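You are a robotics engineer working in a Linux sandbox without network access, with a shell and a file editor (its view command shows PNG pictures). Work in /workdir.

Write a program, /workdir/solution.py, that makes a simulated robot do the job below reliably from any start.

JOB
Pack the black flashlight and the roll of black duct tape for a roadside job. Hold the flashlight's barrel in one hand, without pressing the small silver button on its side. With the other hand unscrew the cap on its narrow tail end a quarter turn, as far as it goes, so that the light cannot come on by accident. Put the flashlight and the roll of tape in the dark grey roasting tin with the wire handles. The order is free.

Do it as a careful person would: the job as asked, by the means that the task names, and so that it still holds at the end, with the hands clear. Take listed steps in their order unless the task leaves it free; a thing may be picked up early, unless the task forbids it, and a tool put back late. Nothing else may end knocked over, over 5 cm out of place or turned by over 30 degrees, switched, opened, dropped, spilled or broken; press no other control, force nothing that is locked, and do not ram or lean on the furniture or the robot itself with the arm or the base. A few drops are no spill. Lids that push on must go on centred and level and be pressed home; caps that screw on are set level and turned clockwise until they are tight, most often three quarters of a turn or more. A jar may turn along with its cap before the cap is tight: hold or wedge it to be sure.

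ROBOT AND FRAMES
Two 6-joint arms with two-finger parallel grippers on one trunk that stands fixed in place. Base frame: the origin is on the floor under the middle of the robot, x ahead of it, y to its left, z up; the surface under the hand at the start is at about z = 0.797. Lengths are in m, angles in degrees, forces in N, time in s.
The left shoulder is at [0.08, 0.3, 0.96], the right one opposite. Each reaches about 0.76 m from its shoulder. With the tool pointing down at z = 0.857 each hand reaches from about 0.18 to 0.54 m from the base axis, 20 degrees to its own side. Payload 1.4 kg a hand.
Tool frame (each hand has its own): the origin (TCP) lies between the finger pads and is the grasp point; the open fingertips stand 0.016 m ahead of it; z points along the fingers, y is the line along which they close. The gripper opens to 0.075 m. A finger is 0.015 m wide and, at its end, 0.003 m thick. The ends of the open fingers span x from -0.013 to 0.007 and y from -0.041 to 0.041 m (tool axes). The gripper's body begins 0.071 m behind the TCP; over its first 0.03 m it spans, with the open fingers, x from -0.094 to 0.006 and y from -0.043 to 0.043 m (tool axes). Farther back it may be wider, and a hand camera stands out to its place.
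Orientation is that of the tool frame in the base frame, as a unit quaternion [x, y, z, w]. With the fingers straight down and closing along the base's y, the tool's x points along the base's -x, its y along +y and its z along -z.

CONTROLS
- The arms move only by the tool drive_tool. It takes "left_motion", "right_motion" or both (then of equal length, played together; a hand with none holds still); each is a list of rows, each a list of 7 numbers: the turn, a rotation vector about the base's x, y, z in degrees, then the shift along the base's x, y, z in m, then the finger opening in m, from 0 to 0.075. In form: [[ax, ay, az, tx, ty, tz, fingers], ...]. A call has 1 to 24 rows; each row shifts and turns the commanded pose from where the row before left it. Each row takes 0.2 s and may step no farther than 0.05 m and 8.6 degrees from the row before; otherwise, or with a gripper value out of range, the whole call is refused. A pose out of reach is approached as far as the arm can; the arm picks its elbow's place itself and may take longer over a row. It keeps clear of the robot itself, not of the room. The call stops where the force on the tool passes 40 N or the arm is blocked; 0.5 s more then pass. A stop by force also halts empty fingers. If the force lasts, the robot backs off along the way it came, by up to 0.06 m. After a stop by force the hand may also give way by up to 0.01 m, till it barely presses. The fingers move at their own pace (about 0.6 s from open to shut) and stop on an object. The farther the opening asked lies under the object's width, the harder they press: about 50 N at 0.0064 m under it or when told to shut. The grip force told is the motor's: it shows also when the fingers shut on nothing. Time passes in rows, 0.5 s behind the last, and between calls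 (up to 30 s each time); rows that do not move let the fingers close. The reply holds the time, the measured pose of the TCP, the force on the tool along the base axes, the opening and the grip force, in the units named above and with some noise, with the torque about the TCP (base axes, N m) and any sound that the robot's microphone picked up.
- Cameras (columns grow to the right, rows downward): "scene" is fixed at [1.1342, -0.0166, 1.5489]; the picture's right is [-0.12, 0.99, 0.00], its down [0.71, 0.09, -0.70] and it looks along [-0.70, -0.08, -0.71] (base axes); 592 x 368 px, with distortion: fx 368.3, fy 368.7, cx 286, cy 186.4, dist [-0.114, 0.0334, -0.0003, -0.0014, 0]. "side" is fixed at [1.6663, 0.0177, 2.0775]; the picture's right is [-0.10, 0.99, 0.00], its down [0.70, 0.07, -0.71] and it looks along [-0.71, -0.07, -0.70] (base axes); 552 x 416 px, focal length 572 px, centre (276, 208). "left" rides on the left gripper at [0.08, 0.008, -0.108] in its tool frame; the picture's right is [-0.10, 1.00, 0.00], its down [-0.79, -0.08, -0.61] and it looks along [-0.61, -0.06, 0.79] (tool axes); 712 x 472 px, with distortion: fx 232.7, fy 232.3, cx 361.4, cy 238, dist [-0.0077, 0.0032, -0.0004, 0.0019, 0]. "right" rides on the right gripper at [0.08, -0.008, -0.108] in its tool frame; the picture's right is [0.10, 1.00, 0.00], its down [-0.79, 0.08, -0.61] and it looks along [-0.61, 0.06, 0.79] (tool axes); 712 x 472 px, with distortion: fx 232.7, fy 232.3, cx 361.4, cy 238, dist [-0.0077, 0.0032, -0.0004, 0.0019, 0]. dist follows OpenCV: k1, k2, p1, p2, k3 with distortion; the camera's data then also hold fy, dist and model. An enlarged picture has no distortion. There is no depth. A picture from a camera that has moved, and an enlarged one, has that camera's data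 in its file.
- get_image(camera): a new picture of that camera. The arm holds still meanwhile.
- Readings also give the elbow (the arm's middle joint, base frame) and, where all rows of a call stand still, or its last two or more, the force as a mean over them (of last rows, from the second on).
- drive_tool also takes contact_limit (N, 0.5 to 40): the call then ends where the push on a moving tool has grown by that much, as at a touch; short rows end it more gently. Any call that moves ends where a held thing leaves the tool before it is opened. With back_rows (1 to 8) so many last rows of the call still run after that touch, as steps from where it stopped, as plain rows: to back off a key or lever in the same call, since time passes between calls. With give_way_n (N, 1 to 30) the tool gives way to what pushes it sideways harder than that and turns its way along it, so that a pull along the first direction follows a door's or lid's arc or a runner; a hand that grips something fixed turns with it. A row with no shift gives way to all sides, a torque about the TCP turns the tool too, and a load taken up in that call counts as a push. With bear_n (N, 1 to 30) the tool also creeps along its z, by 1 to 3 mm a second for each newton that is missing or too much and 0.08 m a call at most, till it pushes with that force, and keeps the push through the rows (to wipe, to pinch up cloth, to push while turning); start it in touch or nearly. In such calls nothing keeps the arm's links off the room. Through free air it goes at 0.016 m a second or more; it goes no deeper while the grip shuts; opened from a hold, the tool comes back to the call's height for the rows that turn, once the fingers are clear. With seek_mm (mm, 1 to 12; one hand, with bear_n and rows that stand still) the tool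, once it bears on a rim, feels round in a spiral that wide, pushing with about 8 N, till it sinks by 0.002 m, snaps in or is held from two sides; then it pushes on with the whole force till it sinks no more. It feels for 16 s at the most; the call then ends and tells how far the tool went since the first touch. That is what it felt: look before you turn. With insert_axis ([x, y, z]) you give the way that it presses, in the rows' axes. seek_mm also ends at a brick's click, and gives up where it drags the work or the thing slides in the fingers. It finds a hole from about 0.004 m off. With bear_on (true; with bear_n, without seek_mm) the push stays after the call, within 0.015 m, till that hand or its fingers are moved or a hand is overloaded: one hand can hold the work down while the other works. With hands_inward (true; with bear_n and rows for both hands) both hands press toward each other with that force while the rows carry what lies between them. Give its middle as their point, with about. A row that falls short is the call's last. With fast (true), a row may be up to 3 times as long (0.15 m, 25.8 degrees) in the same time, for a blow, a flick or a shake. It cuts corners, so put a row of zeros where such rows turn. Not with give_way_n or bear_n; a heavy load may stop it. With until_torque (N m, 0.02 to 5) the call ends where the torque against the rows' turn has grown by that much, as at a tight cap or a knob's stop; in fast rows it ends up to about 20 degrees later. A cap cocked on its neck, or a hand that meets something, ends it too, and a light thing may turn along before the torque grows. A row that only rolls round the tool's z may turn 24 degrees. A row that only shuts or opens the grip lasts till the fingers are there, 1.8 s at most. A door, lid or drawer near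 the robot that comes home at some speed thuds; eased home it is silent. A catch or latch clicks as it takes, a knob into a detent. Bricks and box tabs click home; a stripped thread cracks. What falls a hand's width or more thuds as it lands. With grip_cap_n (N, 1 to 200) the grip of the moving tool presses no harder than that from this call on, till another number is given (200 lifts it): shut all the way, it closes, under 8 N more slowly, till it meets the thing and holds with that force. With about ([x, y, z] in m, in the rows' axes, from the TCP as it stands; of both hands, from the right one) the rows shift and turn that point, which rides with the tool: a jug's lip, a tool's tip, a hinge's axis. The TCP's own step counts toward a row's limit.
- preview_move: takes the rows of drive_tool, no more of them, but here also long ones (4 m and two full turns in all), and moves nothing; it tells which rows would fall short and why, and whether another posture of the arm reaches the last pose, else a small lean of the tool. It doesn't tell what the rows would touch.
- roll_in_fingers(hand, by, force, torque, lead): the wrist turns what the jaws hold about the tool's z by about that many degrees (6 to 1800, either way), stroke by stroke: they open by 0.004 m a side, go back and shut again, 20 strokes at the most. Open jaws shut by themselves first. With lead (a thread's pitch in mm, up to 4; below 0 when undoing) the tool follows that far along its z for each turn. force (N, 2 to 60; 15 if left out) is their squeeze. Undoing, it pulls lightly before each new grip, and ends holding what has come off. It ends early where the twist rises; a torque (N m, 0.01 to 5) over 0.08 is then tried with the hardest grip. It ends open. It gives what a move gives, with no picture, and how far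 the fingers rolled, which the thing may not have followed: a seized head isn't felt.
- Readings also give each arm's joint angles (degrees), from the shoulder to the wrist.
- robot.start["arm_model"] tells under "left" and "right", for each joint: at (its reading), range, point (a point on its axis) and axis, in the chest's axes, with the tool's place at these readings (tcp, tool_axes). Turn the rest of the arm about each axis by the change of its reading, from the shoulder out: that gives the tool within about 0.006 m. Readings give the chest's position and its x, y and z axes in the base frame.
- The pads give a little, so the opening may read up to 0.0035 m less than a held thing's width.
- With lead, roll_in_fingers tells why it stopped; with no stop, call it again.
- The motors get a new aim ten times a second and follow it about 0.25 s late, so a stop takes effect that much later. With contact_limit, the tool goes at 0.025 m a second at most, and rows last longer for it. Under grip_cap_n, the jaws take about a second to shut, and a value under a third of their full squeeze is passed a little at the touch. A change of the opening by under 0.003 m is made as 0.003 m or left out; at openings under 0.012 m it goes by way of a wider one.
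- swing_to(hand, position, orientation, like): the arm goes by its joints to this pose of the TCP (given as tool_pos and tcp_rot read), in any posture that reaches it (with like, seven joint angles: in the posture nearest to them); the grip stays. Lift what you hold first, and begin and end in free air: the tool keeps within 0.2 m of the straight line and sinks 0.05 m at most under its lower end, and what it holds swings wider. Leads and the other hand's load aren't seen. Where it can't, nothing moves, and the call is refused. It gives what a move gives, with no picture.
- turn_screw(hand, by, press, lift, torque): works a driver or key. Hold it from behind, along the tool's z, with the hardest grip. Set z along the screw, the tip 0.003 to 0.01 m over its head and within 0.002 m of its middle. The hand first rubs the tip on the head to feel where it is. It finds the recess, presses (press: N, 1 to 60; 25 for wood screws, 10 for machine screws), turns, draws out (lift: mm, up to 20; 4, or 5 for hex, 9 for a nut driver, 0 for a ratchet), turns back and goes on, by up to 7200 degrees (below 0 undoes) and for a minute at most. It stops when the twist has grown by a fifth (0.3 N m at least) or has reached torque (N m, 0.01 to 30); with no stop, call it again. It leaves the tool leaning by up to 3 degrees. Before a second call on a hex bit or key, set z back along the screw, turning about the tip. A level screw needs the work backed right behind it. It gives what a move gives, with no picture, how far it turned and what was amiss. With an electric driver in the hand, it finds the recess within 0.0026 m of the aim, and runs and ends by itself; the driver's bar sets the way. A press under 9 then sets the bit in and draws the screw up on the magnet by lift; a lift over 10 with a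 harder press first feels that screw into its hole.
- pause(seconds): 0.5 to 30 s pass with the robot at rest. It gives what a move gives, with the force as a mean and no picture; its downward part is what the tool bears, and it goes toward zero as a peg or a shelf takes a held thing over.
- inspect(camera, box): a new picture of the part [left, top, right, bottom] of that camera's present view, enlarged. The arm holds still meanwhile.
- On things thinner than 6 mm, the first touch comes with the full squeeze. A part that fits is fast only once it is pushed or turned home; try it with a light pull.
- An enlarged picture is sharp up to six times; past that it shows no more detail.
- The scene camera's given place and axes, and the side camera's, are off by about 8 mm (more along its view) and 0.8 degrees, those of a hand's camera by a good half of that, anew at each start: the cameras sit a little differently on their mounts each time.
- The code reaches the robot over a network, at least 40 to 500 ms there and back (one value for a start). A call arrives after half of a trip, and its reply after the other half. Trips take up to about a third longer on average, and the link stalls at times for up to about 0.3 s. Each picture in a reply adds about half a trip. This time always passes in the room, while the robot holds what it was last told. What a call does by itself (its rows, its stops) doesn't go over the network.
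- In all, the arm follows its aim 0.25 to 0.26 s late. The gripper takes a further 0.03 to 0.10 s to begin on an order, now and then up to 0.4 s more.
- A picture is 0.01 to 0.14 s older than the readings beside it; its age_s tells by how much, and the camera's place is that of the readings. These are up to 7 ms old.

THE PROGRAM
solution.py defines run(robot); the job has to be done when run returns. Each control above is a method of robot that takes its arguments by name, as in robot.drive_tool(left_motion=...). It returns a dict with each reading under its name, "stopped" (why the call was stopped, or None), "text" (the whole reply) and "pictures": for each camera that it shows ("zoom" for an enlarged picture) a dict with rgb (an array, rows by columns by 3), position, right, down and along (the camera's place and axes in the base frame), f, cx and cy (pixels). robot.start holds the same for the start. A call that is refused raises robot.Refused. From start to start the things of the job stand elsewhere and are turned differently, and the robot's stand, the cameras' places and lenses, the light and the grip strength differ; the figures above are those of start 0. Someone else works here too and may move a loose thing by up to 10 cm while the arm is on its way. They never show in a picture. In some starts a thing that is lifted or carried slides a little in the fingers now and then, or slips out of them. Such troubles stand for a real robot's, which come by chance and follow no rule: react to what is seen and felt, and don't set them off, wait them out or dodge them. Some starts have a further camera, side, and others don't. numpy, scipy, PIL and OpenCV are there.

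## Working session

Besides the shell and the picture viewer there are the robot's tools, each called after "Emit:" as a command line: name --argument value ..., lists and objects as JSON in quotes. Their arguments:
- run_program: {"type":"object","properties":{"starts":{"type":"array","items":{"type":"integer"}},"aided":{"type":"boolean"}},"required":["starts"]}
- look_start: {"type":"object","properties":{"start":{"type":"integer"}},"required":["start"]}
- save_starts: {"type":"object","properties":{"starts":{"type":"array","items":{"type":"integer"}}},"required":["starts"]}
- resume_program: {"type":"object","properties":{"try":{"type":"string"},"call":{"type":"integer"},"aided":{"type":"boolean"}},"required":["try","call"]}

Start 0 reads:
time: 0.0
left_tool_pos: [0.3977, 0.3013, 0.8862]
left_tcp_rot: [0.0, 1.0, -0.003, 0.003]
left_wrist_force: [-0.5, 0.5, -0.3]
left_ft_torque: [-0.02, 0.02, -0.01]
left_gripper_width: 0.075
left_finger_force: 0.1
left_joint angles: [-0.4, 26.6, 0.0, 93.1, 60.0, 89.6, -0.4]
left_elbow: [0.1983, 0.3009, 1.1959]
right_tool_pos: [0.3982, -0.3024, 0.8846]
right_tcp_rot: [-0.001, 1.0, -0.004, 0.003]
right_wrist_force: [0.5, 0.0, 0.3]
right_ft_torque: [-0.07, -0.01, -0.01]
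right_gripper_width: 0.075
right_finger_force: 0.1
right_joint angles: [-0.2, 26.8, 0.0, 93.2, 59.7, 90.4, -0.3]
right_elbow: [0.1989, -0.3, 1.1959]
chest position: [-0.0001, -0.0, 0.9601]
chest axes: [[1.0, 0.0, 0.0], [0.0, 1.0, 0.0], [0.0, 0.0, 1.0]]
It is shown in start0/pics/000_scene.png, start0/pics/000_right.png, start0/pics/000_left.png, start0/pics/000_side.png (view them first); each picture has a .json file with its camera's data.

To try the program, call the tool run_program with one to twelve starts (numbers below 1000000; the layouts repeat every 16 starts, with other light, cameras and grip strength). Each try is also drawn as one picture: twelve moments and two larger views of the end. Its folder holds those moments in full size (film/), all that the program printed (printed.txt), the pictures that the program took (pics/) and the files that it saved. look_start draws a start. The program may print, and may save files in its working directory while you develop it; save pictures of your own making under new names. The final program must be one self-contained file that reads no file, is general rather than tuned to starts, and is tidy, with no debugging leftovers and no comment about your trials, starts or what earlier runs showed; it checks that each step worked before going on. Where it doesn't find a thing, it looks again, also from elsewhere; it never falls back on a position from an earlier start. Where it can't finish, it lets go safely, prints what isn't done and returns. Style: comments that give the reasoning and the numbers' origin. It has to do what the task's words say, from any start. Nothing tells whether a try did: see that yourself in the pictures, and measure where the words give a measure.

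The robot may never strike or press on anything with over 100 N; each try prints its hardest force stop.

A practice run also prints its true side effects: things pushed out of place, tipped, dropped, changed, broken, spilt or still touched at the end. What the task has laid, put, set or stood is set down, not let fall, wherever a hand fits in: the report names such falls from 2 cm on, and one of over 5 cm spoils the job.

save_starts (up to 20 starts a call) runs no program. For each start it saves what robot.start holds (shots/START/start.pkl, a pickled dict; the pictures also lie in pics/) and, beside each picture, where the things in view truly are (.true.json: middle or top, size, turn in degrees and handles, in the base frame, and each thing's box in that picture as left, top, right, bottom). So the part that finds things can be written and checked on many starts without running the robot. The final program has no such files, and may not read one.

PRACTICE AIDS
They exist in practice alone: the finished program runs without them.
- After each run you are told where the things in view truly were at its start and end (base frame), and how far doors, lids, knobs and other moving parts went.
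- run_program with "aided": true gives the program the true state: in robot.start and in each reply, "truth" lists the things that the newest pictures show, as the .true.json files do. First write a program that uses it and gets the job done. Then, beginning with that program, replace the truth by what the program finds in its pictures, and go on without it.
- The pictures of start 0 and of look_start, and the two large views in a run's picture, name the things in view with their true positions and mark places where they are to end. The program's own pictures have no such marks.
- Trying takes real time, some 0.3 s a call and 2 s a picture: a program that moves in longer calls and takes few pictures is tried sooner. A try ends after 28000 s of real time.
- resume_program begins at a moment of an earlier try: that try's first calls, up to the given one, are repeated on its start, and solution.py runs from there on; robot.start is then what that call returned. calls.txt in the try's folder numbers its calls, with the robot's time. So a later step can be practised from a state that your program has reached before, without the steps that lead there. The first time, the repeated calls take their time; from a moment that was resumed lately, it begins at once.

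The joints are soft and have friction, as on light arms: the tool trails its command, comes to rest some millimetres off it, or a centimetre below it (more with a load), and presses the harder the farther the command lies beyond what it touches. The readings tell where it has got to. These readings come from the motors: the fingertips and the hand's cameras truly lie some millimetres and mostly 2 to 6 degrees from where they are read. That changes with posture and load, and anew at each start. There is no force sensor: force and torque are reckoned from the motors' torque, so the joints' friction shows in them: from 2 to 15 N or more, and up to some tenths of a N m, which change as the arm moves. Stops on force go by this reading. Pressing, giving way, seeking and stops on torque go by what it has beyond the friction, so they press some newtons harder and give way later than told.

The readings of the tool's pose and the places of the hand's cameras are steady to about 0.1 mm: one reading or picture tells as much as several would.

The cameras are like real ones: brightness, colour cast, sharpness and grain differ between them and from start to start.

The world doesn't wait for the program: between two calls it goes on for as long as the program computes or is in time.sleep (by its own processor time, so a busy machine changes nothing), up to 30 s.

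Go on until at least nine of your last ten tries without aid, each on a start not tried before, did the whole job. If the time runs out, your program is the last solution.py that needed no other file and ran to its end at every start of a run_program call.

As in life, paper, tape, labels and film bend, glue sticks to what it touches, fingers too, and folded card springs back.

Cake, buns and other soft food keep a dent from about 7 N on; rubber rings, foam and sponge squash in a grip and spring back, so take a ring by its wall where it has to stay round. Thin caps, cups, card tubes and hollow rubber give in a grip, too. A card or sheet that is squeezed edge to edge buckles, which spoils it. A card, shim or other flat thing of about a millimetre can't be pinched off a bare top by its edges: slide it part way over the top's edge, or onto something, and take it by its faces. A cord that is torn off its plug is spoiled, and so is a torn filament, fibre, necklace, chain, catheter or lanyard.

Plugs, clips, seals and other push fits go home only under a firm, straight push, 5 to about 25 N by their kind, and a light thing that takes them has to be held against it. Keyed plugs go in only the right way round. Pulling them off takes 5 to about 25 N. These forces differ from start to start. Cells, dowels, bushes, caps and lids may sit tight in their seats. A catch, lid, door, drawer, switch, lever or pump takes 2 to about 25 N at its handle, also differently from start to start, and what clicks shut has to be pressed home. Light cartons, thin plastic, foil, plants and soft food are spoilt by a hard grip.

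```bash
cd /workdir; ls -la . start0 start0/pics; cat start0/pics/*.json; nproc; python3 -V; pip list 2>/dev/null
```

```text
.:
total 16
drwxr-xr-x  4 agent agent 4096 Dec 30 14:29 .
drwxr-xr-x 22 root  root  4096 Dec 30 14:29 ..
drwxr-xr-x  2 agent agent 4096 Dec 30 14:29 pics
drwxr-xr-x  3 agent agent 4096 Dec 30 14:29 start0

start0:
total 12
drwxr-xr-x 3 agent agent 4096 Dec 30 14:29 .
drwxr-xr-x 4 agent agent 4096 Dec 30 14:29 ..
drwxr-xr-x 2 agent agent 4096 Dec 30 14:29 pics

start0/pics:
total 1672
drwxr-xr-x 2 agent agent   4096 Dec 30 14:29 .
drwxr-xr-x 3 agent agent   4096 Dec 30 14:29 ..
-rw-r--r-- 1 agent agent    277 Jan  1  1970 000_left.json
-rw-r--r-- 1 agent agent 506454 Jan  1  1970 000_left.png
-rw-r--r-- 1 agent agent    277 Jan  1  1970 000_right.json
-rw-r--r-- 1 agent agent 487829 Jan  1  1970 000_right.png
-rw-r--r-- 1 agent agent    278 Jan  1  1970 000_scene.json
-rw-r--r-- 1 agent agent 326524 Jan  1  1970 000_scene.png
-rw-r--r-- 1 agent agent    196 Jan  1  1970 000_side.json
-rw-r--r-- 1 agent agent 357853 Jan  1  1970 000_side.png
{"position": [0.3182, 0.3086, 0.9928], "right": [0.098, 0.9951, -0.0062], "down": [0.7844, -0.0734, 0.616], "along": [0.6126, -0.0653, -0.7877], "f": 232.7, "cx": 361.4, "cy": 238.0, "fy": 232.3, "dist": [-0.0077, 0.0032, -0.0004, 0.0019, 0], "model": "radial", "age_s": 0.039}{"position": [0.3179, -0.3098, 0.992], "right": [-0.0976, 0.9952, -0.0064], "down": [0.7844, 0.0809, 0.6149], "along": [0.6125, 0.055, -0.7885], "f": 232.7, "cx": 361.4, "cy": 238.0, "fy": 232.3, "dist": [-0.0077, 0.0032, -0.0004, 0.0019, 0], "model": "radial", "age_s": 0.049}{"position": [1.1342, -0.0166, 1.5489], "right": [-0.1193, 0.9929, 0.0], "down": [0.7085, 0.0851, -0.7005], "along": [-0.6955, -0.0836, -0.7136], "f": 368.3, "cx": 286.0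, "cy": 186.4, "fy": 368.7, "dist": [-0.114, 0.0334, -0.0003, -0.0014, 0], "model": "radial", "age_s": 0.045}{"position": [1.6663, 0.0177, 2.0775], "right": [-0.1029, 0.9947, 0.0], "down": [0.6966, 0.0721, -0.7138], "along": [-0.71, -0.0735, -0.7003], "f": 571.5, "cx": 276.0, "cy": 208.0, "age_s": 0.021}2
Python 3.13.15
```

View /workdir/start0/pics/000_scene.png

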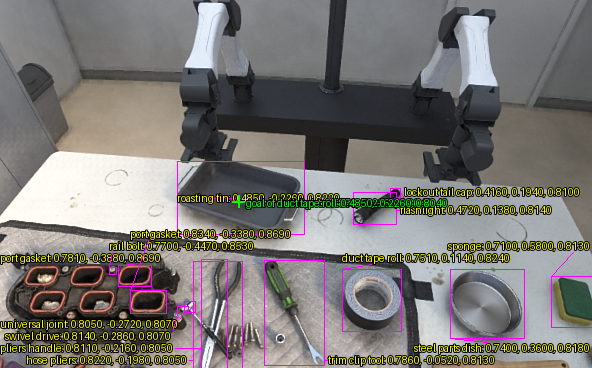

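View /workdir/start0/pics/000_side.png

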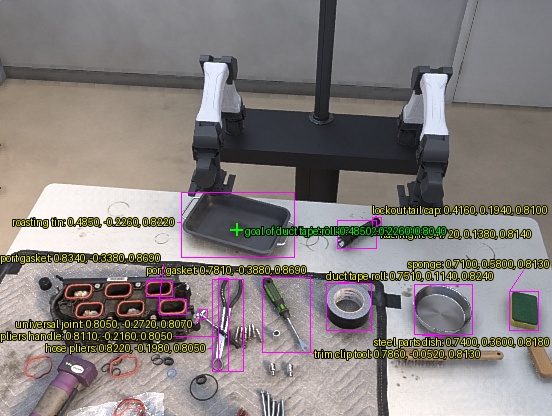

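View /workdir/start0/pics/000_left.png

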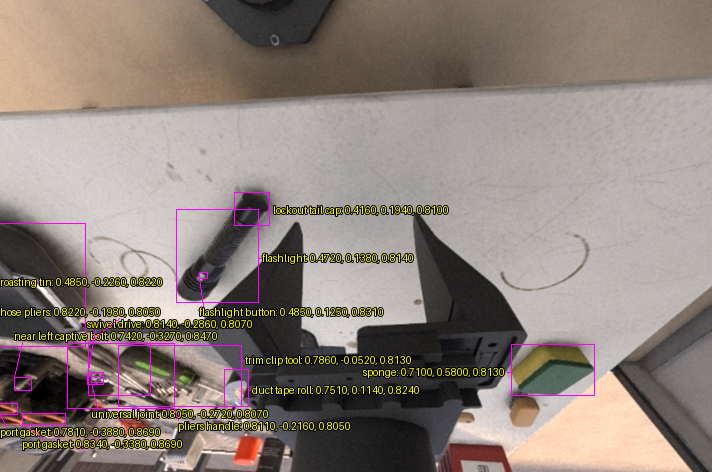

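View /workdir/start0/pics/000_right.png

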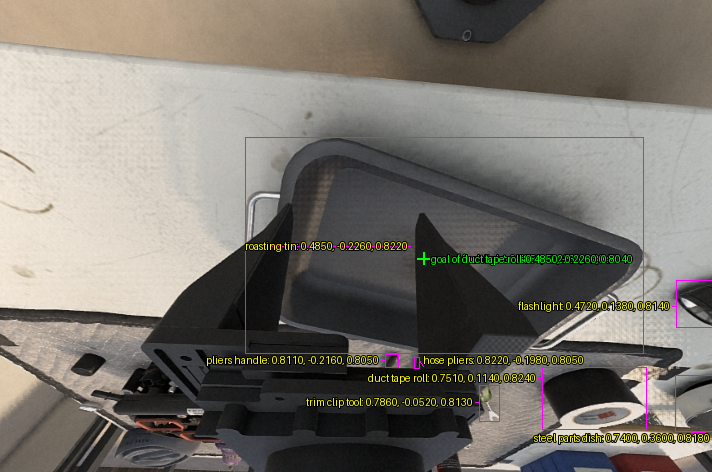

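Emit:
save_starts --starts '[0,1,2,3,4,5,6,7,8,9,10,11,12,13,14,15]'

```text
shots/0: start.pkl, pics/000_scene.true.json, pics/000_right.true.json, pics/000_left.true.json, pics/000_side.true.json
shots/1: start.pkl, pics/000_scene.true.json, pics/000_right.true.json, pics/000_left.true.json, pics/000_side.true.json
shots/2: start.pkl, pics/000_scene.true.json, pics/000_right.true.json, pics/000_left.true.json, pics/000_side.true.json
shots/3: start.pkl, pics/000_scene.true.json, pics/000_right.true.json, pics/000_left.true.json, pics/000_side.true.json
shots/4: start.pkl, pics/000_scene.true.json, pics/000_right.true.json, pics/000_left.true.json, pics/000_side.true.json
shots/5: start.pkl, pics/000_scene.true.json, pics/000_right.true.json, pics/000_left.true.json, pics/000_side.true.json
shots/6: start.pkl, pics/000_scene.true.json, pics/000_right.true.json, pics/000_left.true.json, pics/000_side.true.json
shots/7: start.pkl, pics/000_scene.true.json, pics/000_right.true.json, pics/000_left.true.json, pics/000_side.true.json
shots/8: start.pkl, pics/000_scene.true.json, pics/000_right.true.json, pics/000_left.true.json, pics/000_side.true.json
shots/9: start.pkl, pics/000_scene.true.json, pics/000_right.true.json, pics/000_left.true.json, pics/000_side.true.json
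shots/10: start.pkl, pics/000_scene.true.json, pics/000_right.true.json, pics/000_left.true.json, pics/000_side.true.json
shots/11: start.pkl, pics/000_scene.true.json, pics/000_right.true.json, pics/000_left.true.json, pics/000_side.true.json
shots/12: start.pkl, pics/000_scene.true.json, pics/000_right.true.json, pics/000_left.true.json, pics/000_side.true.json
shots/13: start.pkl, pics/000_scene.true.json, pics/000_right.true.json, pics/000_left.true.json, pics/000_side.true.json
shots/14: start.pkl, pics/000_scene.true.json, pics/000_right.true.json, pics/000_left.true.json, pics/000_side.true.json
shots/15: start.pkl, pics/000_scene.true.json, pics/000_right.true.json, pics/000_left.true.json, pics/000_side.true.json
```

```bash
cd /workdir; ls -R shots | head -50; python3 -c "
import numpy, scipy, cv2, PIL; print(numpy.__version__, scipy.__version__, cv2.__version__, PIL.__version__)"; python3 -c "import matplotlib; print(matplotlib.__version__)"; free -g
```

```text
shots:
0
1
10
11
12
13
14
15
2
3
4
5
6
7
8
9

shots/0:
pics
start.pkl

shots/0/pics:
000_left.json
000_left.png
000_left.true.json
000_right.json
000_right.png
000_right.true.json
000_scene.json
000_scene.png
000_scene.true.json
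000_side.json
000_side.png
000_side.true.json

shots/1:
pics
start.pkl

shots/1/pics:
000_left.json
000_left.png
000_left.true.json
000_right.json
000_right.png
000_right.true.json
000_scene.json
000_scene.png
000_scene.true.json
2.3.5 1.16.1 4.12.0 12.3.0
               total        used        free      shared  buff/cache   available
Mem:               3           0           3           0           0           3
Swap:              0           0           0Traceback (most recent call last):
  File "<string>", line 1, in <module>
    import matplotlib; print(matplotlib.__version__)
    ^^^^^^^^^^^^^^^^^
ModuleNotFoundError: No module named 'matplotlib'
```

```bash
cd /workdir; python3 -c "
import pickle, json
s=pickle.load(open('shots/0/start.pkl','rb'))
for k,v in s.items():
    if k=='pictures':
        for c,p in v.items(): print(c,{a:(b.shape if hasattr(b,'shape') and a=='rgb' else b) for a,b in p.items()})
    else: print(k,':',v)
"; cat shots/0/pics/000_scene.true.json; echo; cat shots/0/pics/000_left.true.json
```

```text
stopped : None
text : time: 0.0
left_tool_pos: [0.3977, 0.3013, 0.8862]
left_tcp_rot: [0.0, 1.0, -0.003, 0.003]
left_wrist_force: [-0.5, 0.5, -0.3]
left_ft_torque: [-0.02, 0.02, -0.01]
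left_gripper_width: 0.075
left_finger_force: 0.1
left_joint angles: [-0.4, 26.6, 0.0, 93.1, 60.0, 89.6, -0.4]
left_elbow: [0.1983, 0.3009, 1.1959]
right_tool_pos: [0.3982, -0.3024, 0.8846]
right_tcp_rot: [-0.001, 1.0, -0.004, 0.003]
right_wrist_force: [0.5, 0.0, 0.3]
right_ft_torque: [-0.07, -0.01, -0.01]
right_gripper_width: 0.075
right_finger_force: 0.1
right_joint angles: [-0.2, 26.8, 0.0, 93.2, 59.7, 90.4, -0.3]
right_elbow: [0.1989, -0.3, 1.1959]
chest position: [-0.0001, -0.0, 0.9601]
chest axes: [[1.0, 0.0, 0.0], [0.0, 1.0, 0.0], [0.0, 0.0, 1.0]]
time : 0.0
left_tool_pos : [0.3977, 0.3013, 0.8862]
left_tcp_rot : [0.0, 1.0, -0.003, 0.003]
left_wrist_force : [-0.5, 0.5, -0.3]
left_ft_torque : [-0.02, 0.02, -0.01]
left_gripper_width : 0.075
left_finger_force : 0.1
left_joint angles : [-0.4, 26.6, 0.0, 93.1, 60.0, 89.6, -0.4]
left_elbow : [0.1983, 0.3009, 1.1959]
right_tool_pos : [0.3982, -0.3024, 0.8846]
right_tcp_rot : [-0.001, 1.0, -0.004, 0.003]
right_wrist_force : [0.5, 0.0, 0.3]
right_ft_torque : [-0.07, -0.01, -0.01]
right_gripper_width : 0.075
right_finger_force : 0.1
right_joint angles : [-0.2, 26.8, 0.0, 93.2, 59.7, 90.4, -0.3]
right_elbow : [0.1989, -0.3, 1.1959]
chest position : [-0.0001, -0.0, 0.9601]
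chest axes : [[1.0, 0.0, 0.0], [0.0, 1.0, 0.0], [0.0, 0.0, 1.0]]
scene {'position': array([ 1.1342, -0.0166,  1.5489]), 'right': array([-0.1193,  0.9929,  0.    ]), 'down': array([ 0.7085,  0.0851, -0.7005]), 'along': array([-0.6955, -0.0836, -0.7136]), 'f': 368.3, 'cx': 286.0, 'cy': 186.4, 'fy': 368.7, 'dist': array([-0.114 ,  0.0334, -0.0003, -0.0014,  0.    ]), 'model': 'radial', 'age_s': 0.045, 'rgb': (368, 592, 3)}
right {'position': array([ 0.3179, -0.3098,  0.992 ]), 'right': array([-0.0976,  0.9952, -0.0064]), 'down': array([0.7844, 0.0809, 0.6149]), 'along': array([ 0.6125,  0.055 , -0.7885]), 'f': 232.7, 'cx': 361.4, 'cy': 238.0, 'fy': 232.3, 'dist': array([-0.0077,  0.0032, -0.0004,  0.0019,  0.    ]), 'model': 'radial', 'age_s': 0.049, 'rgb': (472, 712, 3)}
left {'position': array([0.3182, 0.3086, 0.9928]), 'right': array([ 0.098 ,  0.9951, -0.0062]), 'down': array([ 0.7844, -0.0734,  0.616 ]), 'along': array([ 0.6126, -0.0653, -0.7877]), 'f': 232.7, 'cx': 361.4, 'cy': 238.0, 'fy': 232.3, 'dist': array([-0.0077,  0.0032, -0.0004,  0.0019,  0.    ]), 'model': 'radial', 'age_s': 0.039, 'rgb': (472, 712, 3)}
side {'position': array([1.6663, 0.0177, 2.0775]), 'right': array([-0.1029,  0.9947,  0.    ]), 'down': array([ 0.6966,  0.0721, -0.7138]), 'along': array([-0.71  , -0.0735, -0.7003]), 'f': 571.5, 'cx': 276.0, 'cy': 208.0, 'age_s': 0.021, 'rgb': (416, 552, 3)}
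arm_model : {'left': {'at': [-0.39, 26.6, 0.0, 93.15, 60.0, 89.61, -0.37], 'range': [[-148.0, 173.0], [-88.0, 118.0], [0.0, 0.0], [2.0, 175.0], [-88.0, 88.0], [2.0, 178.0], [-118.0, 118.0]], 'point': [[0.06, 0.3, -0.0409], [0.08, 0.3001, 0.0], [0.08, 0.3001, 0.0], [0.1982, 0.3009, 0.2361], [0.4407, 0.3026, 0.1666], [0.4805, 0.3028, 0.0928], [0.4412, 0.3023, 0.0573]], 'axis': [[0.0, 0.0, -1.0], [-0.0068, 1.0, 0.0], [0.0, 0.0, 0.0], [-0.0068, 1.0, 0.0], [-0.0068, 1.0, 0.0], [1.0, 0.0068, 0.0045], [-0.0045, 0.0068, 1.0]], 'slides': [False, False, False, False, False, False, False], 'tcp': [0.3978, 0.3014, -0.0739], 'tool_axes': [[-1.0, -0.0003, -0.0045], [-0.0003, 1.0, -0.0068], [0.0045, -0.0068, -1.0]]}, 'right': {'at': [-0.18, 26.8, 0.0, 93.21, 59.73, 90.37, -0.25], 'range': [[-148.0, 173.0], [-88.0, 118.0], [0.0, 0.0], [2.0, 175.0], [-88.0, 88.0], [2.0, 178.0], [-118.0, 118.0]], 'point': [[0.06, -0.3, -0.0409], [0.08, -0.3, 0.0], [0.08, -0.3, 0.0], [0.199, -0.3004, 0.2356], [0.4412, -0.3012, 0.1651], [0.481, -0.3014, 0.0913], [0.4417, -0.3015, 0.0558]], 'axis': [[0.0, 0.0, 1.0], [0.0032, 1.0, 0.0], [0.0, 0.0, 0.0], [0.0032, 1.0, 0.0], [0.0032, 1.0, 0.0], [-1.0, 0.0032, -0.0045], [0.0045, -0.0065, -1.0]], 'slides': [False, False, False, False, False, False, False], 'tcp': [0.3983, -0.3024, -0.0754], 'tool_axes': [[-1.0, -0.0012, -0.0045], [-0.0012, 1.0, -0.0065], [0.0045, -0.0065, -1.0]]}}
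{"time_s": 0.0, "things": [{"name": "flashlight", "centre": [0.472, 0.138, 0.814], "size": [0.037, 0.037, 0.136], "yaw": 45.0, "tilt": 87, "foot_top_z": [0.792, 0.836], "box": [353, 192, 396, 224]}, {"name": "lockout tail cap", "centre": [0.416, 0.194, 0.81], "moves": "turns", "axis": [0.71, -0.71, 0.05], "pivot": [0.41, 0.2, 0.809], "now": 0.0, "shut_open": [0.0, 90.0], "box": [390, 188, 400, 198]}, {"name": "roasting tin", "centre": [0.485, -0.226, 0.822], "size": [0.34, 0.2, 0.05], "yaw": 76.0, "tilt": 0, "foot_top_z": [0.797, 0.847], "handles": [[0.444, -0.388, 0.844], [0.526, -0.064, 0.844]], "box": [177, 161, 304, 234]}, {"name": "duct tape roll", "centre": [0.751, 0.114, 0.824], "size": [0.116, 0.116, 0.049], "yaw": -76.0, "tilt": 0, "foot_top_z": [0.8, 0.849], "box": [342, 269, 401, 331]}, {"name": "flashlight button", "centre": [0.485, 0.125, 0.831], "moves": "slides", "axis": [0.04, -0.04, -1.0], "now": -0.0, "shut_open": [0.0, 0.002]}, {"name": "near left captive bolt", "centre": [0.742, -0.327, 0.847], "moves": "slides", "axis": [0.0, 0.0, 1.0], "now": -0.0, "shut_open": [0.0, 0.01]}, {"name": "steel parts dish", "centre": [0.74, 0.36, 0.818], "size": [0.15, 0.146, 0.042], "yaw": -90.0, "tilt": 0, "foot_top_z": [0.797, 0.839], "box": [450, 269, 524, 338]}, {"name": "port gasket", "centre": [0.781, -0.388, 0.869], "size": [0.068, 0.05, 0.006], "yaw": -90.0, "tilt": 0, "foot_top_z": [0.866, 0.872], "box": [118, 265, 151, 286]}, {"name": "rail bolt", "centre": [0.77, -0.447, 0.853], "size": [0.013, 0.013, 0.026], "yaw": -90.0, "tilt": 0, "foot_top_z": [0.84, 0.865], "box": [109, 267, 116, 274]}, {"name": "trim clip tool", "centre": [0.786, -0.052, 0.813], "size": [0.146, 0.222, 0.03], "yaw": -90.0, "tilt": 2, "foot_top_z": [0.794, 0.832], "box": [264, 260, 324,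 365]}, {"name": "universal joint", "centre": [0.805, -0.272, 0.807], "size": [0.014, 0.014, 0.019], "yaw": 57.0, "tilt": 91, "foot_top_z": [0.8, 0.814], "box": [184, 301, 195, 312]}, {"name": "swivel drive", "centre": [0.814, -0.286, 0.807], "moves": "turns", "axis": [0.02, -0.01, 1.0], "pivot": [0.814, -0.278, 0.807], "now": 0.0, "shut_open": [-10.0, 115.0], "box": [177, 306, 188, 313]}, {"name": "sponge", "centre": [0.71, 0.58, 0.813], "corners": [[0.759, 0.602, 0.8], [0.671, 0.617, 0.8], [0.661, 0.558, 0.814], [0.749, 0.543, 0.826]], "top_z": 0.829, "box": [551, 276, 596, 327]}, {"name": "pliers handle", "centre": [0.811, -0.216, 0.805], "moves": "turns", "axis": [0.01, 0.0, 1.0], "pivot": [0.879, -0.207, 0.804], "now": -0.0, "shut_open": [0.0, 22.0], "box": [201, 259, 227, 390]}, {"name": "hose pliers", "centre": [0.822, -0.198, 0.805], "size": [0.041, 0.284, 0.012], "yaw": -90.0, "tilt": 1, "foot_top_z": [0.798, 0.812], "box": [193, 261, 242, 390]}, {"name": "port gasket", "centre": [0.834, -0.338, 0.869], "size": [0.068, 0.05, 0.006], "yaw": -90.0, "tilt": 0, "foot_top_z": [0.866, 0.872], "box": [130, 290, 166, 313]}]}
{"time_s": 0.0, "things": [{"name": "flashlight", "centre": [0.472, 0.138, 0.814], "size": [0.037, 0.037, 0.136], "yaw": 45.0, "tilt": 87, "foot_top_z": [0.792, 0.836], "box": [176, 209, 258, 302]}, {"name": "lockout tail cap", "centre": [0.416, 0.194, 0.81], "moves": "turns", "axis": [0.71, -0.71, 0.05], "pivot": [0.41, 0.2, 0.809], "now": 0.0, "shut_open": [0.0, 90.0], "box": [234, 192, 269, 225]}, {"name": "roasting tin", "centre": [0.485, -0.226, 0.822], "size": [0.34, 0.2, 0.05], "yaw": 76.0, "tilt": 0, "foot_top_z": [0.797, 0.847], "handles": [[0.444, -0.388, 0.844], [0.526, -0.064, 0.844]], "box": [-3, 223, 85, 346]}, {"name": "duct tape roll",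 "centre": [0.751, 0.114, 0.824], "size": [0.116, 0.116, 0.049], "yaw": -76.0, "tilt": 0, "foot_top_z": [0.8, 0.849], "box": [224, 369, 248, 406]}, {"name": "flashlight button", "centre": [0.485, 0.125, 0.831], "moves": "slides", "axis": [0.04, -0.04, -1.0], "now": -0.0, "shut_open": [0.0, 0.002], "box": [199, 272, 207, 278]}, {"name": "near left captive bolt", "centre": [0.742, -0.327, 0.847], "moves": "slides", "axis": [0.0, 0.0, 1.0], "now": -0.0, "shut_open": [0.0, 0.01], "box": [14, 377, 31, 390]}, {"name": "steel parts dish", "centre": [0.74, 0.36, 0.818], "size": [0.15, 0.146, 0.042], "yaw": -90.0, "tilt": 0, "foot_top_z": [0.797, 0.839]}, {"name": "port gasket", "centre": [0.781, -0.388, 0.869], "size": [0.068, 0.05, 0.006], "yaw": -90.0, "tilt": 0, "foot_top_z": [0.866, 0.872], "box": [-5, 403, 17, 414]}, {"name": "rail bolt", "centre": [0.77, -0.447, 0.853], "size": [0.013, 0.013, 0.026], "yaw": -90.0, "tilt": 0, "foot_top_z": [0.84, 0.865]}, {"name": "trim clip tool", "centre": [0.786, -0.052, 0.813], "size": [0.146, 0.222, 0.03], "yaw": -90.0, "tilt": 2, "foot_top_z": [0.794, 0.832], "box": [118, 345, 241, 406]}, {"name": "universal joint", "centre": [0.805, -0.272, 0.807], "size": [0.014, 0.014, 0.019], "yaw": 57.0, "tilt": 91, "foot_top_z": [0.8, 0.814], "box": [91, 372, 103, 382]}, {"name": "swivel drive", "centre": [0.814, -0.286, 0.807], "moves": "turns", "axis": [0.02, -0.01, 1.0], "pivot": [0.814, -0.278, 0.807], "now": 0.0, "shut_open": [-10.0, 115.0], "box": [87, 376, 103, 384]}, {"name": "sponge", "centre": [0.71, 0.58, 0.813], "corners": [[0.759, 0.602, 0.8], [0.671, 0.617, 0.8], [0.661, 0.558, 0.814], [0.749, 0.543, 0.826]], "top_z": 0.829, "box": [511, 344, 594, 395]}, {"name": "pliers handle", "centre": [0.811, -0.216, 0.805], "moves": "turns",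 "axis": [0.01, 0.0, 1.0], "pivot": [0.879, -0.207, 0.804], "now": -0.0, "shut_open": [0.0, 22.0], "box": [67, 343, 174, 408]}, {"name": "hose pliers", "centre": [0.822, -0.198, 0.805], "size": [0.041, 0.284, 0.012], "yaw": -90.0, "tilt": 1, "foot_top_z": [0.798, 0.812], "box": [88, 343, 150, 395]}, {"name": "port gasket", "centre": [0.834, -0.338, 0.869], "size": [0.068, 0.05, 0.006], "yaw": -90.0, "tilt": 0, "foot_top_z": [0.866, 0.872], "box": [22, 413, 65, 424]}]}
```

```bash
cd /workdir; python3 -c "
import pickle, json, glob
for i in range(16):
    s=pickle.load(open(f'shots/{i}/start.pkl','rb'))
    print(i, list(s['pictures']), s['left_tool_pos'], s['right_tool_pos'], s.get('chest position'), s['pictures']['scene']['position'], s['pictures']['scene']['rgb'].shape, s['pictures']['scene']['f'], s['pictures']['left']['rgb'].shape, s['pictures']['left']['f'])
    d={}
    for f in glob.glob(f'shots/{i}/pics/*.true.json'):
        t=json.load(open(f))
        if isinstance(t,dict): t=t.get('things',t)
        for o in t:
            d[o['name']]=o
    for n in d:
        if any(w in n for w in ['flash','tape','tin','tail']):
            print('   ',{k:v for k,v in d[n].items() if k!='box'})
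"
```

```text
0 ['scene', 'right', 'left', 'side'] [0.3977, 0.3013, 0.8862] [0.3982, -0.3024, 0.8846] [-0.0001, -0.0, 0.9601] [ 1.1342 -0.0166  1.5489] (368, 592, 3) 368.3 (472, 712, 3) 232.7
    {'name': 'flashlight', 'centre': [0.472, 0.138, 0.814], 'size': [0.037, 0.037, 0.136], 'yaw': 45.0, 'tilt': 87, 'foot_top_z': [0.792, 0.836]}
    {'name': 'lockout tail cap', 'centre': [0.416, 0.194, 0.81], 'moves': 'turns', 'axis': [0.71, -0.71, 0.05], 'pivot': [0.41, 0.2, 0.809], 'now': 0.0, 'shut_open': [0.0, 90.0]}
    {'name': 'roasting tin', 'centre': [0.485, -0.226, 0.822], 'size': [0.34, 0.2, 0.05], 'yaw': 76.0, 'tilt': 0, 'foot_top_z': [0.797, 0.847], 'handles': [[0.444, -0.388, 0.844], [0.526, -0.064, 0.844]]}
    {'name': 'duct tape roll', 'centre': [0.751, 0.114, 0.824], 'size': [0.116, 0.116, 0.049], 'yaw': -76.0, 'tilt': 0, 'foot_top_z': [0.8, 0.849]}
    {'name': 'flashlight button', 'centre': [0.485, 0.125, 0.831], 'moves': 'slides', 'axis': [0.04, -0.04, -1.0], 'now': -0.0, 'shut_open': [0.0, 0.002]}
1 ['scene', 'right', 'left', 'side'] [0.3932, 0.2986, 0.8918] [0.3967, -0.3027, 0.8847] [-0.0, -0.0, 0.9601] [ 1.136  -0.0562  1.5236] (368, 592, 3) 365.5 (472, 712, 3) 232.7
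    {'name': 'flashlight', 'centre': [0.472, 0.038, 0.814], 'size': [0.037, 0.037, 0.136], 'yaw': 45.0, 'tilt': 87, 'foot_top_z': [0.792, 0.836]}
    {'name': 'lockout tail cap', 'centre': [0.416, 0.094, 0.81], 'moves': 'turns', 'axis': [0.71, -0.71, 0.05], 'pivot': [0.41, 0.1, 0.809], 'now': 0.0, 'shut_open': [0.0, 90.0]}
    {'name': 'roasting tin', 'centre': [0.448, -0.249, 0.822], 'size': [0.34, 0.2, 0.05], 'yaw': 93.0, 'tilt': 0, 'foot_top_z': [0.797, 0.847], 'handles': [[0.457, -0.416, 0.844], [0.439, -0.082, 0.844]]}
    {'name': 'duct tape roll', 'centre': [0.739, 0.024, 0.824], 'size': [0.116, 0.116, 0.049], 'yaw': -24.0, 'tilt': 0, 'foot_top_z': [0.8, 0.849]}
    {'name': 'flashlight button', 'centre': [0.485, 0.025, 0.831], 'moves': 'slides', 'axis': [0.04, -0.04, -1.0], 'now': -0.0, 'shut_open': [0.0, 0.002]}
2 ['scene', 'right', 'left', 'side'] [0.3971, 0.3028, 0.8862] [0.3986, -0.3005, 0.885] [-0.0, -0.0001, 0.9599] [ 1.2928 -0.0265  1.4513] (368, 592, 3) 458.0 (472, 712, 3) 232.7
    {'name': 'flashlight', 'centre': [0.522, 0.188, 0.814], 'size': [0.037, 0.037, 0.136], 'yaw': 45.0, 'tilt': 87, 'foot_top_z': [0.792, 0.836]}
    {'name': 'lockout tail cap', 'centre': [0.466, 0.244, 0.81], 'moves': 'turns', 'axis': [0.71, -0.71, 0.05], 'pivot': [0.46, 0.25, 0.809], 'now': 0.0, 'shut_open': [0.0, 90.0]}
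    {'name': 'roasting tin', 'centre': [0.561, -0.284, 0.822], 'size': [0.34, 0.2, 0.05], 'yaw': -69.0, 'tilt': 0, 'foot_top_z': [0.797, 0.847], 'handles': [[0.501, -0.128, 0.844], [0.621, -0.44, 0.844]]}
    {'name': 'duct tape roll', 'centre': [0.738, 0.189, 0.824], 'size': [0.116, 0.116, 0.049], 'yaw': 126.0, 'tilt': 0, 'foot_top_z': [0.8, 0.849]}
    {'name': 'flashlight button', 'centre': [0.535, 0.175, 0.831], 'moves': 'slides', 'axis': [0.04, -0.04, -1.0], 'now': -0.0, 'shut_open': [0.0, 0.002]}
3 ['scene', 'right', 'left', 'side'] [0.3984, 0.2999, 0.8855] [0.3968, -0.3031, 0.8843] [-0.0, -0.0, 0.9599] [0.8161 0.5622 1.4572] (368, 592, 3) 435.2 (472, 712, 3) 232.7
    {'name': 'flashlight', 'centre': [0.522, 0.188, 0.814], 'size': [0.037, 0.037, 0.136], 'yaw': 45.0, 'tilt': 87, 'foot_top_z': [0.792, 0.836]}
    {'name': 'lockout tail cap', 'centre': [0.466, 0.244, 0.81], 'moves': 'turns', 'axis': [0.71, -0.71, 0.05], 'pivot': [0.46, 0.25, 0.809], 'now': -0.0, 'shut_open': [0.0, 90.0]}
    {'name': 'roasting tin', 'centre': [0.504, -0.13, 0.822], 'size': [0.34, 0.2, 0.05], 'yaw': 93.0, 'tilt': 0, 'foot_top_z': [0.797, 0.847], 'handles': [[0.513, -0.297, 0.844], [0.495, 0.037, 0.844]]}
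    {'name': 'duct tape roll', 'centre': [0.72, 0.1, 0.824], 'size': [0.116, 0.116, 0.049], 'yaw': -90.0, 'tilt': 0, 'foot_top_z': [0.8, 0.849]}
4 ['scene', 'right', 'left', 'side'] [0.3938, 0.3002, 0.8906] [0.3985, -0.3026, 0.8848] [-0.0, -0.0001, 0.96] [1.7987 0.0336 1.9197] (368, 592, 3) 469.6 (472, 712, 3) 232.7
    {'name': 'flashlight', 'centre': [0.472, 0.138, 0.814], 'size': [0.037, 0.037, 0.136], 'yaw': 45.0, 'tilt': 87, 'foot_top_z': [0.792, 0.836]}
    {'name': 'lockout tail cap', 'centre': [0.416, 0.194, 0.81], 'moves': 'turns', 'axis': [0.71, -0.71, 0.05], 'pivot': [0.41, 0.2, 0.809], 'now': 0.0, 'shut_open': [0.0, 90.0]}
    {'name': 'roasting tin', 'centre': [0.469, -0.286, 0.822], 'size': [0.34, 0.2, 0.05], 'yaw': 108.0, 'tilt': 0, 'foot_top_z': [0.797, 0.847], 'handles': [[0.522, -0.444, 0.844], [0.416, -0.128, 0.844]]}
    {'name': 'duct tape roll', 'centre': [0.678, 0.104, 0.824], 'size': [0.116, 0.116, 0.049], 'yaw': 98.0, 'tilt': 0, 'foot_top_z': [0.8, 0.849]}
    {'name': 'flashlight button', 'centre': [0.485, 0.125, 0.831], 'moves': 'slides', 'axis': [0.04, -0.04, -1.0], 'now': -0.0, 'shut_open': [0.0, 0.002]}
5 ['scene', 'right', 'left', 'side'] [0.3998, 0.2991, 0.8856] [0.3982, -0.3032, 0.8843] [-0.0001, -0.0, 0.96] [ 1.0795 -0.1048  1.525 ] (368, 592, 3) 387.4 (472, 712, 3) 232.7
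    {'name': 'flashlight', 'centre': [0.472, 0.138, 0.814], 'size': [0.037, 0.037, 0.136], 'yaw': 45.0, 'tilt': 87, 'foot_top_z': [0.792, 0.836]}
    {'name': 'lockout tail cap', 'centre': [0.416, 0.194, 0.81], 'moves': 'turns', 'axis': [0.71, -0.71, 0.05], 'pivot': [0.41, 0.2, 0.809], 'now': -0.0, 'shut_open': [0.0, 90.0]}
    {'name': 'roasting tin', 'centre': [0.436, -0.179, 0.822], 'size': [0.34, 0.2, 0.05], 'yaw': -99.0, 'tilt': 0, 'foot_top_z': [0.797, 0.847], 'handles': [[0.462, -0.014, 0.844], [0.41, -0.344, 0.844]]}
    {'name': 'duct tape roll', 'centre': [0.708, 0.12, 0.824], 'size': [0.116, 0.116, 0.049], 'yaw': -179.0, 'tilt': 0, 'foot_top_z': [0.8, 0.849]}
    {'name': 'flashlight button', 'centre': [0.485, 0.125, 0.831], 'moves': 'slides', 'axis': [0.04, -0.04, -1.0], 'now': -0.0, 'shut_open': [0.0, 0.002]}
6 ['scene', 'right', 'left', 'side'] [0.3973, 0.301, 0.8855] [0.3979, -0.303, 0.8846] [0.0001, -0.0001, 0.9599] [ 1.0554 -0.0146  1.6145] (368, 592, 3) 392.2 (472, 712, 3) 232.7
    {'name': 'flashlight', 'centre': [0.472, 0.138, 0.814], 'size': [0.037, 0.037, 0.136], 'yaw': 45.0, 'tilt': 87, 'foot_top_z': [0.792, 0.836]}
    {'name': 'lockout tail cap', 'centre': [0.416, 0.194, 0.81], 'moves': 'turns', 'axis': [0.71, -0.71, 0.05], 'pivot': [0.41, 0.2, 0.809], 'now': 0.0, 'shut_open': [0.0, 90.0]}
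    {'name': 'roasting tin', 'centre': [0.466, -0.233, 0.822], 'size': [0.34, 0.2, 0.05], 'yaw': 162.0, 'tilt': 0, 'foot_top_z': [0.797, 0.847], 'handles': [[0.625, -0.285, 0.844], [0.307, -0.181, 0.844]]}
    {'name': 'duct tape roll', 'centre': [0.681, 0.158, 0.824], 'size': [0.116, 0.116, 0.049], 'yaw': 169.0, 'tilt': 0, 'foot_top_z': [0.8, 0.849]}
    {'name': 'flashlight button', 'centre': [0.485, 0.125, 0.831], 'moves': 'slides', 'axis': [0.04, -0.04, -1.0], 'now': -0.0, 'shut_open': [0.0, 0.002]}
7 ['scene', 'right', 'left', 'side'] [0.3968, 0.2977, 0.8851] [0.3966, -0.2998, 0.8844] [0.0001, 0.0, 0.9598] [0.9432 0.209  1.636 ] (368, 592, 3) 390.3 (472, 712, 3) 232.7
    {'name': 'flashlight', 'centre': [0.472, 0.038, 0.814], 'size': [0.037, 0.037, 0.136], 'yaw': 45.0, 'tilt': 87, 'foot_top_z': [0.792, 0.836]}
    {'name': 'lockout tail cap', 'centre': [0.416, 0.094, 0.81], 'moves': 'turns', 'axis': [0.71, -0.71, 0.05], 'pivot': [0.41, 0.1, 0.809], 'now': 0.0, 'shut_open': [0.0, 90.0]}
    {'name': 'roasting tin', 'centre': [0.477, -0.245, 0.822], 'size': [0.34, 0.2, 0.05], 'yaw': -88.0, 'tilt': 0, 'foot_top_z': [0.797, 0.847], 'handles': [[0.471, -0.078, 0.844], [0.483, -0.412, 0.844]]}
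    {'name': 'duct tape roll', 'centre': [0.702, 0.034, 0.824], 'size': [0.116, 0.116, 0.049], 'yaw': 170.0, 'tilt': 0, 'foot_top_z': [0.8, 0.849]}
    {'name': 'flashlight button', 'centre': [0.485, 0.025, 0.831], 'moves': 'slides', 'axis': [0.04, -0.04, -1.0], 'now': -0.0, 'shut_open': [0.0, 0.002]}
8 ['scene', 'right', 'left', 'side'] [0.3961, 0.3031, 0.8876] [0.3967, -0.301, 0.8843] [0.0002, 0.0, 0.9599] [0.9302 0.3378 1.621 ] (368, 592, 3) 337.7 (472, 712, 3) 232.7
    {'name': 'flashlight', 'centre': [0.472, 0.238, 0.814], 'size': [0.037, 0.037, 0.136], 'yaw': 45.0, 'tilt': 87, 'foot_top_z': [0.792, 0.836]}
    {'name': 'lockout tail cap', 'centre': [0.416, 0.294, 0.81], 'moves': 'turns', 'axis': [0.71, -0.71, 0.05], 'pivot': [0.41, 0.3, 0.809], 'now': 0.0, 'shut_open': [0.0, 90.0]}
    {'name': 'roasting tin', 'centre': [0.485, -0.194, 0.822], 'size': [0.34, 0.2, 0.05], 'yaw': 103.0, 'tilt': 0, 'foot_top_z': [0.797, 0.847], 'handles': [[0.522, -0.357, 0.844], [0.448, -0.031, 0.844]]}
    {'name': 'duct tape roll', 'centre': [0.728, 0.222, 0.824], 'size': [0.116, 0.116, 0.049], 'yaw': -87.0, 'tilt': 0, 'foot_top_z': [0.8, 0.849]}
9 ['scene', 'right', 'left', 'side'] [0.3988, 0.2971, 0.8852] [0.3962, -0.2997, 0.8842] [-0.0002, -0.0, 0.9601] [1.0756 0.0244 1.6219] (368, 592, 3) 361.0 (472, 712, 3) 232.7
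    {'name': 'flashlight', 'centre': [0.522, 0.188, 0.814], 'size': [0.037, 0.037, 0.136], 'yaw': 45.0, 'tilt': 87, 'foot_top_z': [0.792, 0.836]}
    {'name': 'lockout tail cap', 'centre': [0.466, 0.244, 0.81], 'moves': 'turns', 'axis': [0.71, -0.71, 0.05], 'pivot': [0.46, 0.25, 0.809], 'now': -0.0, 'shut_open': [0.0, 90.0]}
    {'name': 'roasting tin', 'centre': [0.524, -0.213, 0.822], 'size': [0.34, 0.2, 0.05], 'yaw': -175.0, 'tilt': 0, 'foot_top_z': [0.797, 0.847], 'handles': [[0.69, -0.198, 0.844], [0.358, -0.228, 0.844]]}
    {'name': 'duct tape roll', 'centre': [0.782, 0.193, 0.824], 'size': [0.116, 0.116, 0.049], 'yaw': 97.0, 'tilt': 0, 'foot_top_z': [0.8, 0.849]}
10 ['scene', 'right', 'left', 'side'] [0.3988, 0.2995, 0.8851] [0.3941, -0.2982, 0.8842] [-0.0, -0.0, 0.96] [1.2079 0.1301 1.3839] (368, 592, 3) 400.2 (472, 712, 3) 232.7
    {'name': 'flashlight', 'centre': [0.522, 0.188, 0.814], 'size': [0.037, 0.037, 0.136], 'yaw': 45.0, 'tilt': 87, 'foot_top_z': [0.792, 0.836]}
    {'name': 'lockout tail cap', 'centre': [0.466, 0.244, 0.81], 'moves': 'turns', 'axis': [0.71, -0.71, 0.05], 'pivot': [0.46, 0.25, 0.809], 'now': -0.0, 'shut_open': [0.0, 90.0]}
    {'name': 'roasting tin', 'centre': [0.469, -0.183, 0.822], 'size': [0.34, 0.2, 0.05], 'yaw': 85.0, 'tilt': 0, 'foot_top_z': [0.797, 0.847], 'handles': [[0.455, -0.349, 0.844], [0.483, -0.017, 0.844]]}
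    {'name': 'duct tape roll', 'centre': [0.728, 0.177, 0.824], 'size': [0.116, 0.116, 0.049], 'yaw': 100.0, 'tilt': 0, 'foot_top_z': [0.8, 0.849]}
    {'name': 'flashlight button', 'centre': [0.535, 0.175, 0.831], 'moves': 'slides', 'axis': [0.04, -0.04, -1.0], 'now': -0.0, 'shut_open': [0.0, 0.002]}
11 ['scene', 'right', 'left', 'side'] [0.3942, 0.3, 0.8919] [0.3974, -0.2995, 0.8843] [0.0, 0.0001, 0.96] [0.8951 0.485  1.548 ] (368, 592, 3) 369.3 (472, 712, 3) 232.7
    {'name': 'flashlight', 'centre': [0.522, 0.188, 0.814], 'size': [0.037, 0.037, 0.136], 'yaw': 45.0, 'tilt': 87, 'foot_top_z': [0.792, 0.836]}
    {'name': 'lockout tail cap', 'centre': [0.466, 0.244, 0.81], 'moves': 'turns', 'axis': [0.71, -0.71, 0.05], 'pivot': [0.46, 0.25, 0.809], 'now': 0.0, 'shut_open': [0.0, 90.0]}
    {'name': 'roasting tin', 'centre': [0.532, -0.149, 0.822], 'size': [0.34, 0.2, 0.05], 'yaw': 85.0, 'tilt': 0, 'foot_top_z': [0.797, 0.847], 'handles': [[0.517, -0.315, 0.844], [0.547, 0.017, 0.844]]}
    {'name': 'duct tape roll', 'centre': [0.777, 0.175, 0.824], 'size': [0.116, 0.116, 0.049], 'yaw': 74.0, 'tilt': 0, 'foot_top_z': [0.8, 0.849]}
12 ['scene', 'right', 'left', 'side'] [0.3979, 0.297, 0.8854] [0.399, -0.2995, 0.8845] [-0.0001, -0.0001, 0.9599] [0.8952 0.4773 1.5197] (368, 592, 3) 403.3 (472, 712, 3) 232.7
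    {'name': 'flashlight', 'centre': [0.522, 0.238, 0.814], 'size': [0.037, 0.037, 0.136], 'yaw': 45.0, 'tilt': 87, 'foot_top_z': [0.792, 0.836]}
    {'name': 'lockout tail cap', 'centre': [0.466, 0.294, 0.81], 'moves': 'turns', 'axis': [0.71, -0.71, 0.05], 'pivot': [0.46, 0.3, 0.809], 'now': -0.0, 'shut_open': [0.0, 90.0]}
    {'name': 'roasting tin', 'centre': [0.521, -0.101, 0.822], 'size': [0.34, 0.2, 0.05], 'yaw': -179.0, 'tilt': 0, 'foot_top_z': [0.797, 0.847], 'handles': [[0.688, -0.099, 0.844], [0.354, -0.103, 0.844]]}
    {'name': 'duct tape roll', 'centre': [0.72, 0.15, 0.824], 'size': [0.116, 0.116, 0.049], 'yaw': -90.0, 'tilt': 0, 'foot_top_z': [0.8, 0.849]}
    {'name': 'flashlight button', 'centre': [0.535, 0.225, 0.831], 'moves': 'slides', 'axis': [0.04, -0.04, -1.0], 'now': -0.0, 'shut_open': [0.0, 0.002]}
13 ['scene', 'right', 'left', 'side'] [0.3973, 0.3005, 0.8853] [0.397, -0.3002, 0.8845] [0.0, -0.0001, 0.9599] [ 0.9755 -0.5696  1.5405] (368, 592, 3) 374.2 (472, 712, 3) 232.7
    {'name': 'flashlight', 'centre': [0.472, 0.038, 0.814], 'size': [0.037, 0.037, 0.136], 'yaw': 45.0, 'tilt': 87, 'foot_top_z': [0.792, 0.836]}
    {'name': 'lockout tail cap', 'centre': [0.416, 0.094, 0.81], 'moves': 'turns', 'axis': [0.71, -0.71, 0.05], 'pivot': [0.41, 0.1, 0.809], 'now': -0.0, 'shut_open': [0.0, 90.0]}
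    {'name': 'roasting tin', 'centre': [0.468, -0.313, 0.822], 'size': [0.34, 0.2, 0.05], 'yaw': -94.0, 'tilt': 0, 'foot_top_z': [0.797, 0.847], 'handles': [[0.478, -0.146, 0.844], [0.458, -0.48, 0.844]]}
    {'name': 'duct tape roll', 'centre': [0.751, 0.013, 0.824], 'size': [0.116, 0.116, 0.049], 'yaw': 71.0, 'tilt': 0, 'foot_top_z': [0.8, 0.849]}
    {'name': 'flashlight button', 'centre': [0.485, 0.025, 0.831], 'moves': 'slides', 'axis': [0.04, -0.04, -1.0], 'now': -0.0, 'shut_open': [0.0, 0.002]}
14 ['scene', 'right', 'left', 'side'] [0.3992, 0.3035, 0.8853] [0.3974, -0.3025, 0.8845] [-0.0002, 0.0001, 0.96] [ 0.7822 -0.4208  1.6308] (368, 592, 3) 428.4 (472, 712, 3) 232.7
    {'name': 'flashlight', 'centre': [0.522, 0.188, 0.814], 'size': [0.037, 0.037, 0.136], 'yaw': 45.0, 'tilt': 87, 'foot_top_z': [0.792, 0.836]}
    {'name': 'lockout tail cap', 'centre': [0.466, 0.244, 0.81], 'moves': 'turns', 'axis': [0.71, -0.71, 0.05], 'pivot': [0.46, 0.25, 0.809], 'now': 0.0, 'shut_open': [0.0, 90.0]}
    {'name': 'roasting tin', 'centre': [0.518, -0.033, 0.822], 'size': [0.34, 0.2, 0.05], 'yaw': 176.0, 'tilt': 0, 'foot_top_z': [0.797, 0.847], 'handles': [[0.685, -0.044, 0.844], [0.351, -0.022, 0.844]]}
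    {'name': 'duct tape roll', 'centre': [0.755, 0.165, 0.824], 'size': [0.116, 0.116, 0.049], 'yaw': 71.0, 'tilt': 0, 'foot_top_z': [0.8, 0.849]}
    {'name': 'flashlight button', 'centre': [0.535, 0.175, 0.831], 'moves': 'slides', 'axis': [0.04, -0.04, -1.0], 'now': -0.0, 'shut_open': [0.0, 0.002]}
15 ['scene', 'right', 'left', 'side'] [0.3983, 0.3026, 0.8853] [0.396, -0.3007, 0.8848] [0.0002, -0.0, 0.9599] [1.0864 0.2279 1.6032] (368, 592, 3) 368.5 (472, 712, 3) 232.7
    {'name': 'flashlight', 'centre': [0.522, 0.188, 0.814], 'size': [0.037, 0.037, 0.136], 'yaw': 45.0, 'tilt': 87, 'foot_top_z': [0.792, 0.836]}
    {'name': 'lockout tail cap', 'centre': [0.466, 0.244, 0.81], 'moves': 'turns', 'axis': [0.71, -0.71, 0.05], 'pivot': [0.46, 0.25, 0.809], 'now': 0.0, 'shut_open': [0.0, 90.0]}
    {'name': 'roasting tin', 'centre': [0.521, -0.258, 0.822], 'size': [0.34, 0.2, 0.05], 'yaw': -129.0, 'tilt': 0, 'foot_top_z': [0.797, 0.847], 'handles': [[0.626, -0.128, 0.844], [0.416, -0.388, 0.844]]}
    {'name': 'duct tape roll', 'centre': [0.754, 0.157, 0.824], 'size': [0.116, 0.116, 0.049], 'yaw': 92.0, 'tilt': 0, 'foot_top_z': [0.8, 0.849]}
    {'name': 'flashlight button', 'centre': [0.535, 0.175, 0.831], 'moves': 'slides', 'axis': [0.04, -0.04, -1.0], 'now': -0.0, 'shut_open': [0.0, 0.002]}
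```

```bash
cd /workdir; mkdir -p dev view; cat > dev/montage.py <<'E'
import sys, pickle, numpy as np, cv2
def montage(imgs, cols, out, scale=1.0, labels=None):
    h=max(i.shape[0] for i in imgs); w=max(i.shape[1] for i in imgs)
    rows=(len(imgs)+cols-1)//cols
    M=np.zeros((rows*h,cols*w,3),np.uint8)
    for k,i in enumerate(imgs):
        i=np.ascontiguousarray(i).copy()
        if i.ndim==2: i=np.dstack([i]*3)
        if labels: cv2.putText(i,str(labels[k]),(4,18),cv2.FONT_HERSHEY_SIMPLEX,0.6,(255,255,0),2)
        r,c=divmod(k,cols); M[r*h:r*h+i.shape[0],c*w:c*w+i.shape[1]]=i
    if scale!=1: M=cv2.resize(M,None,fx=scale,fy=scale,interpolation=cv2.INTER_AREA if scale<1 else cv2.INTER_CUBIC)
    cv2.imwrite(out,M[:,:,::-1])
if __name__=='__main__':
    S=[pickle.load(open(f'shots/{i}/start.pkl','rb')) for i in range(16)]
    montage([s['pictures']['scene']['rgb'] for s in S[:8]],3,'view/scene_a.png',labels=range(8))
    montage([s['pictures']['scene']['rgb'] for s in S[8:]],3,'view/scene_b.png',labels=range(8,16))
    montage([s['pictures']['left']['rgb'] for s in S],4,'view/left.png',0.65,labels=range(16))
    montage([s['pictures']['side']['rgb'] for s in S],4,'view/side.png',0.8,labels=range(16))
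E
python3 dev/montage.py
```

```text
(no output)
```

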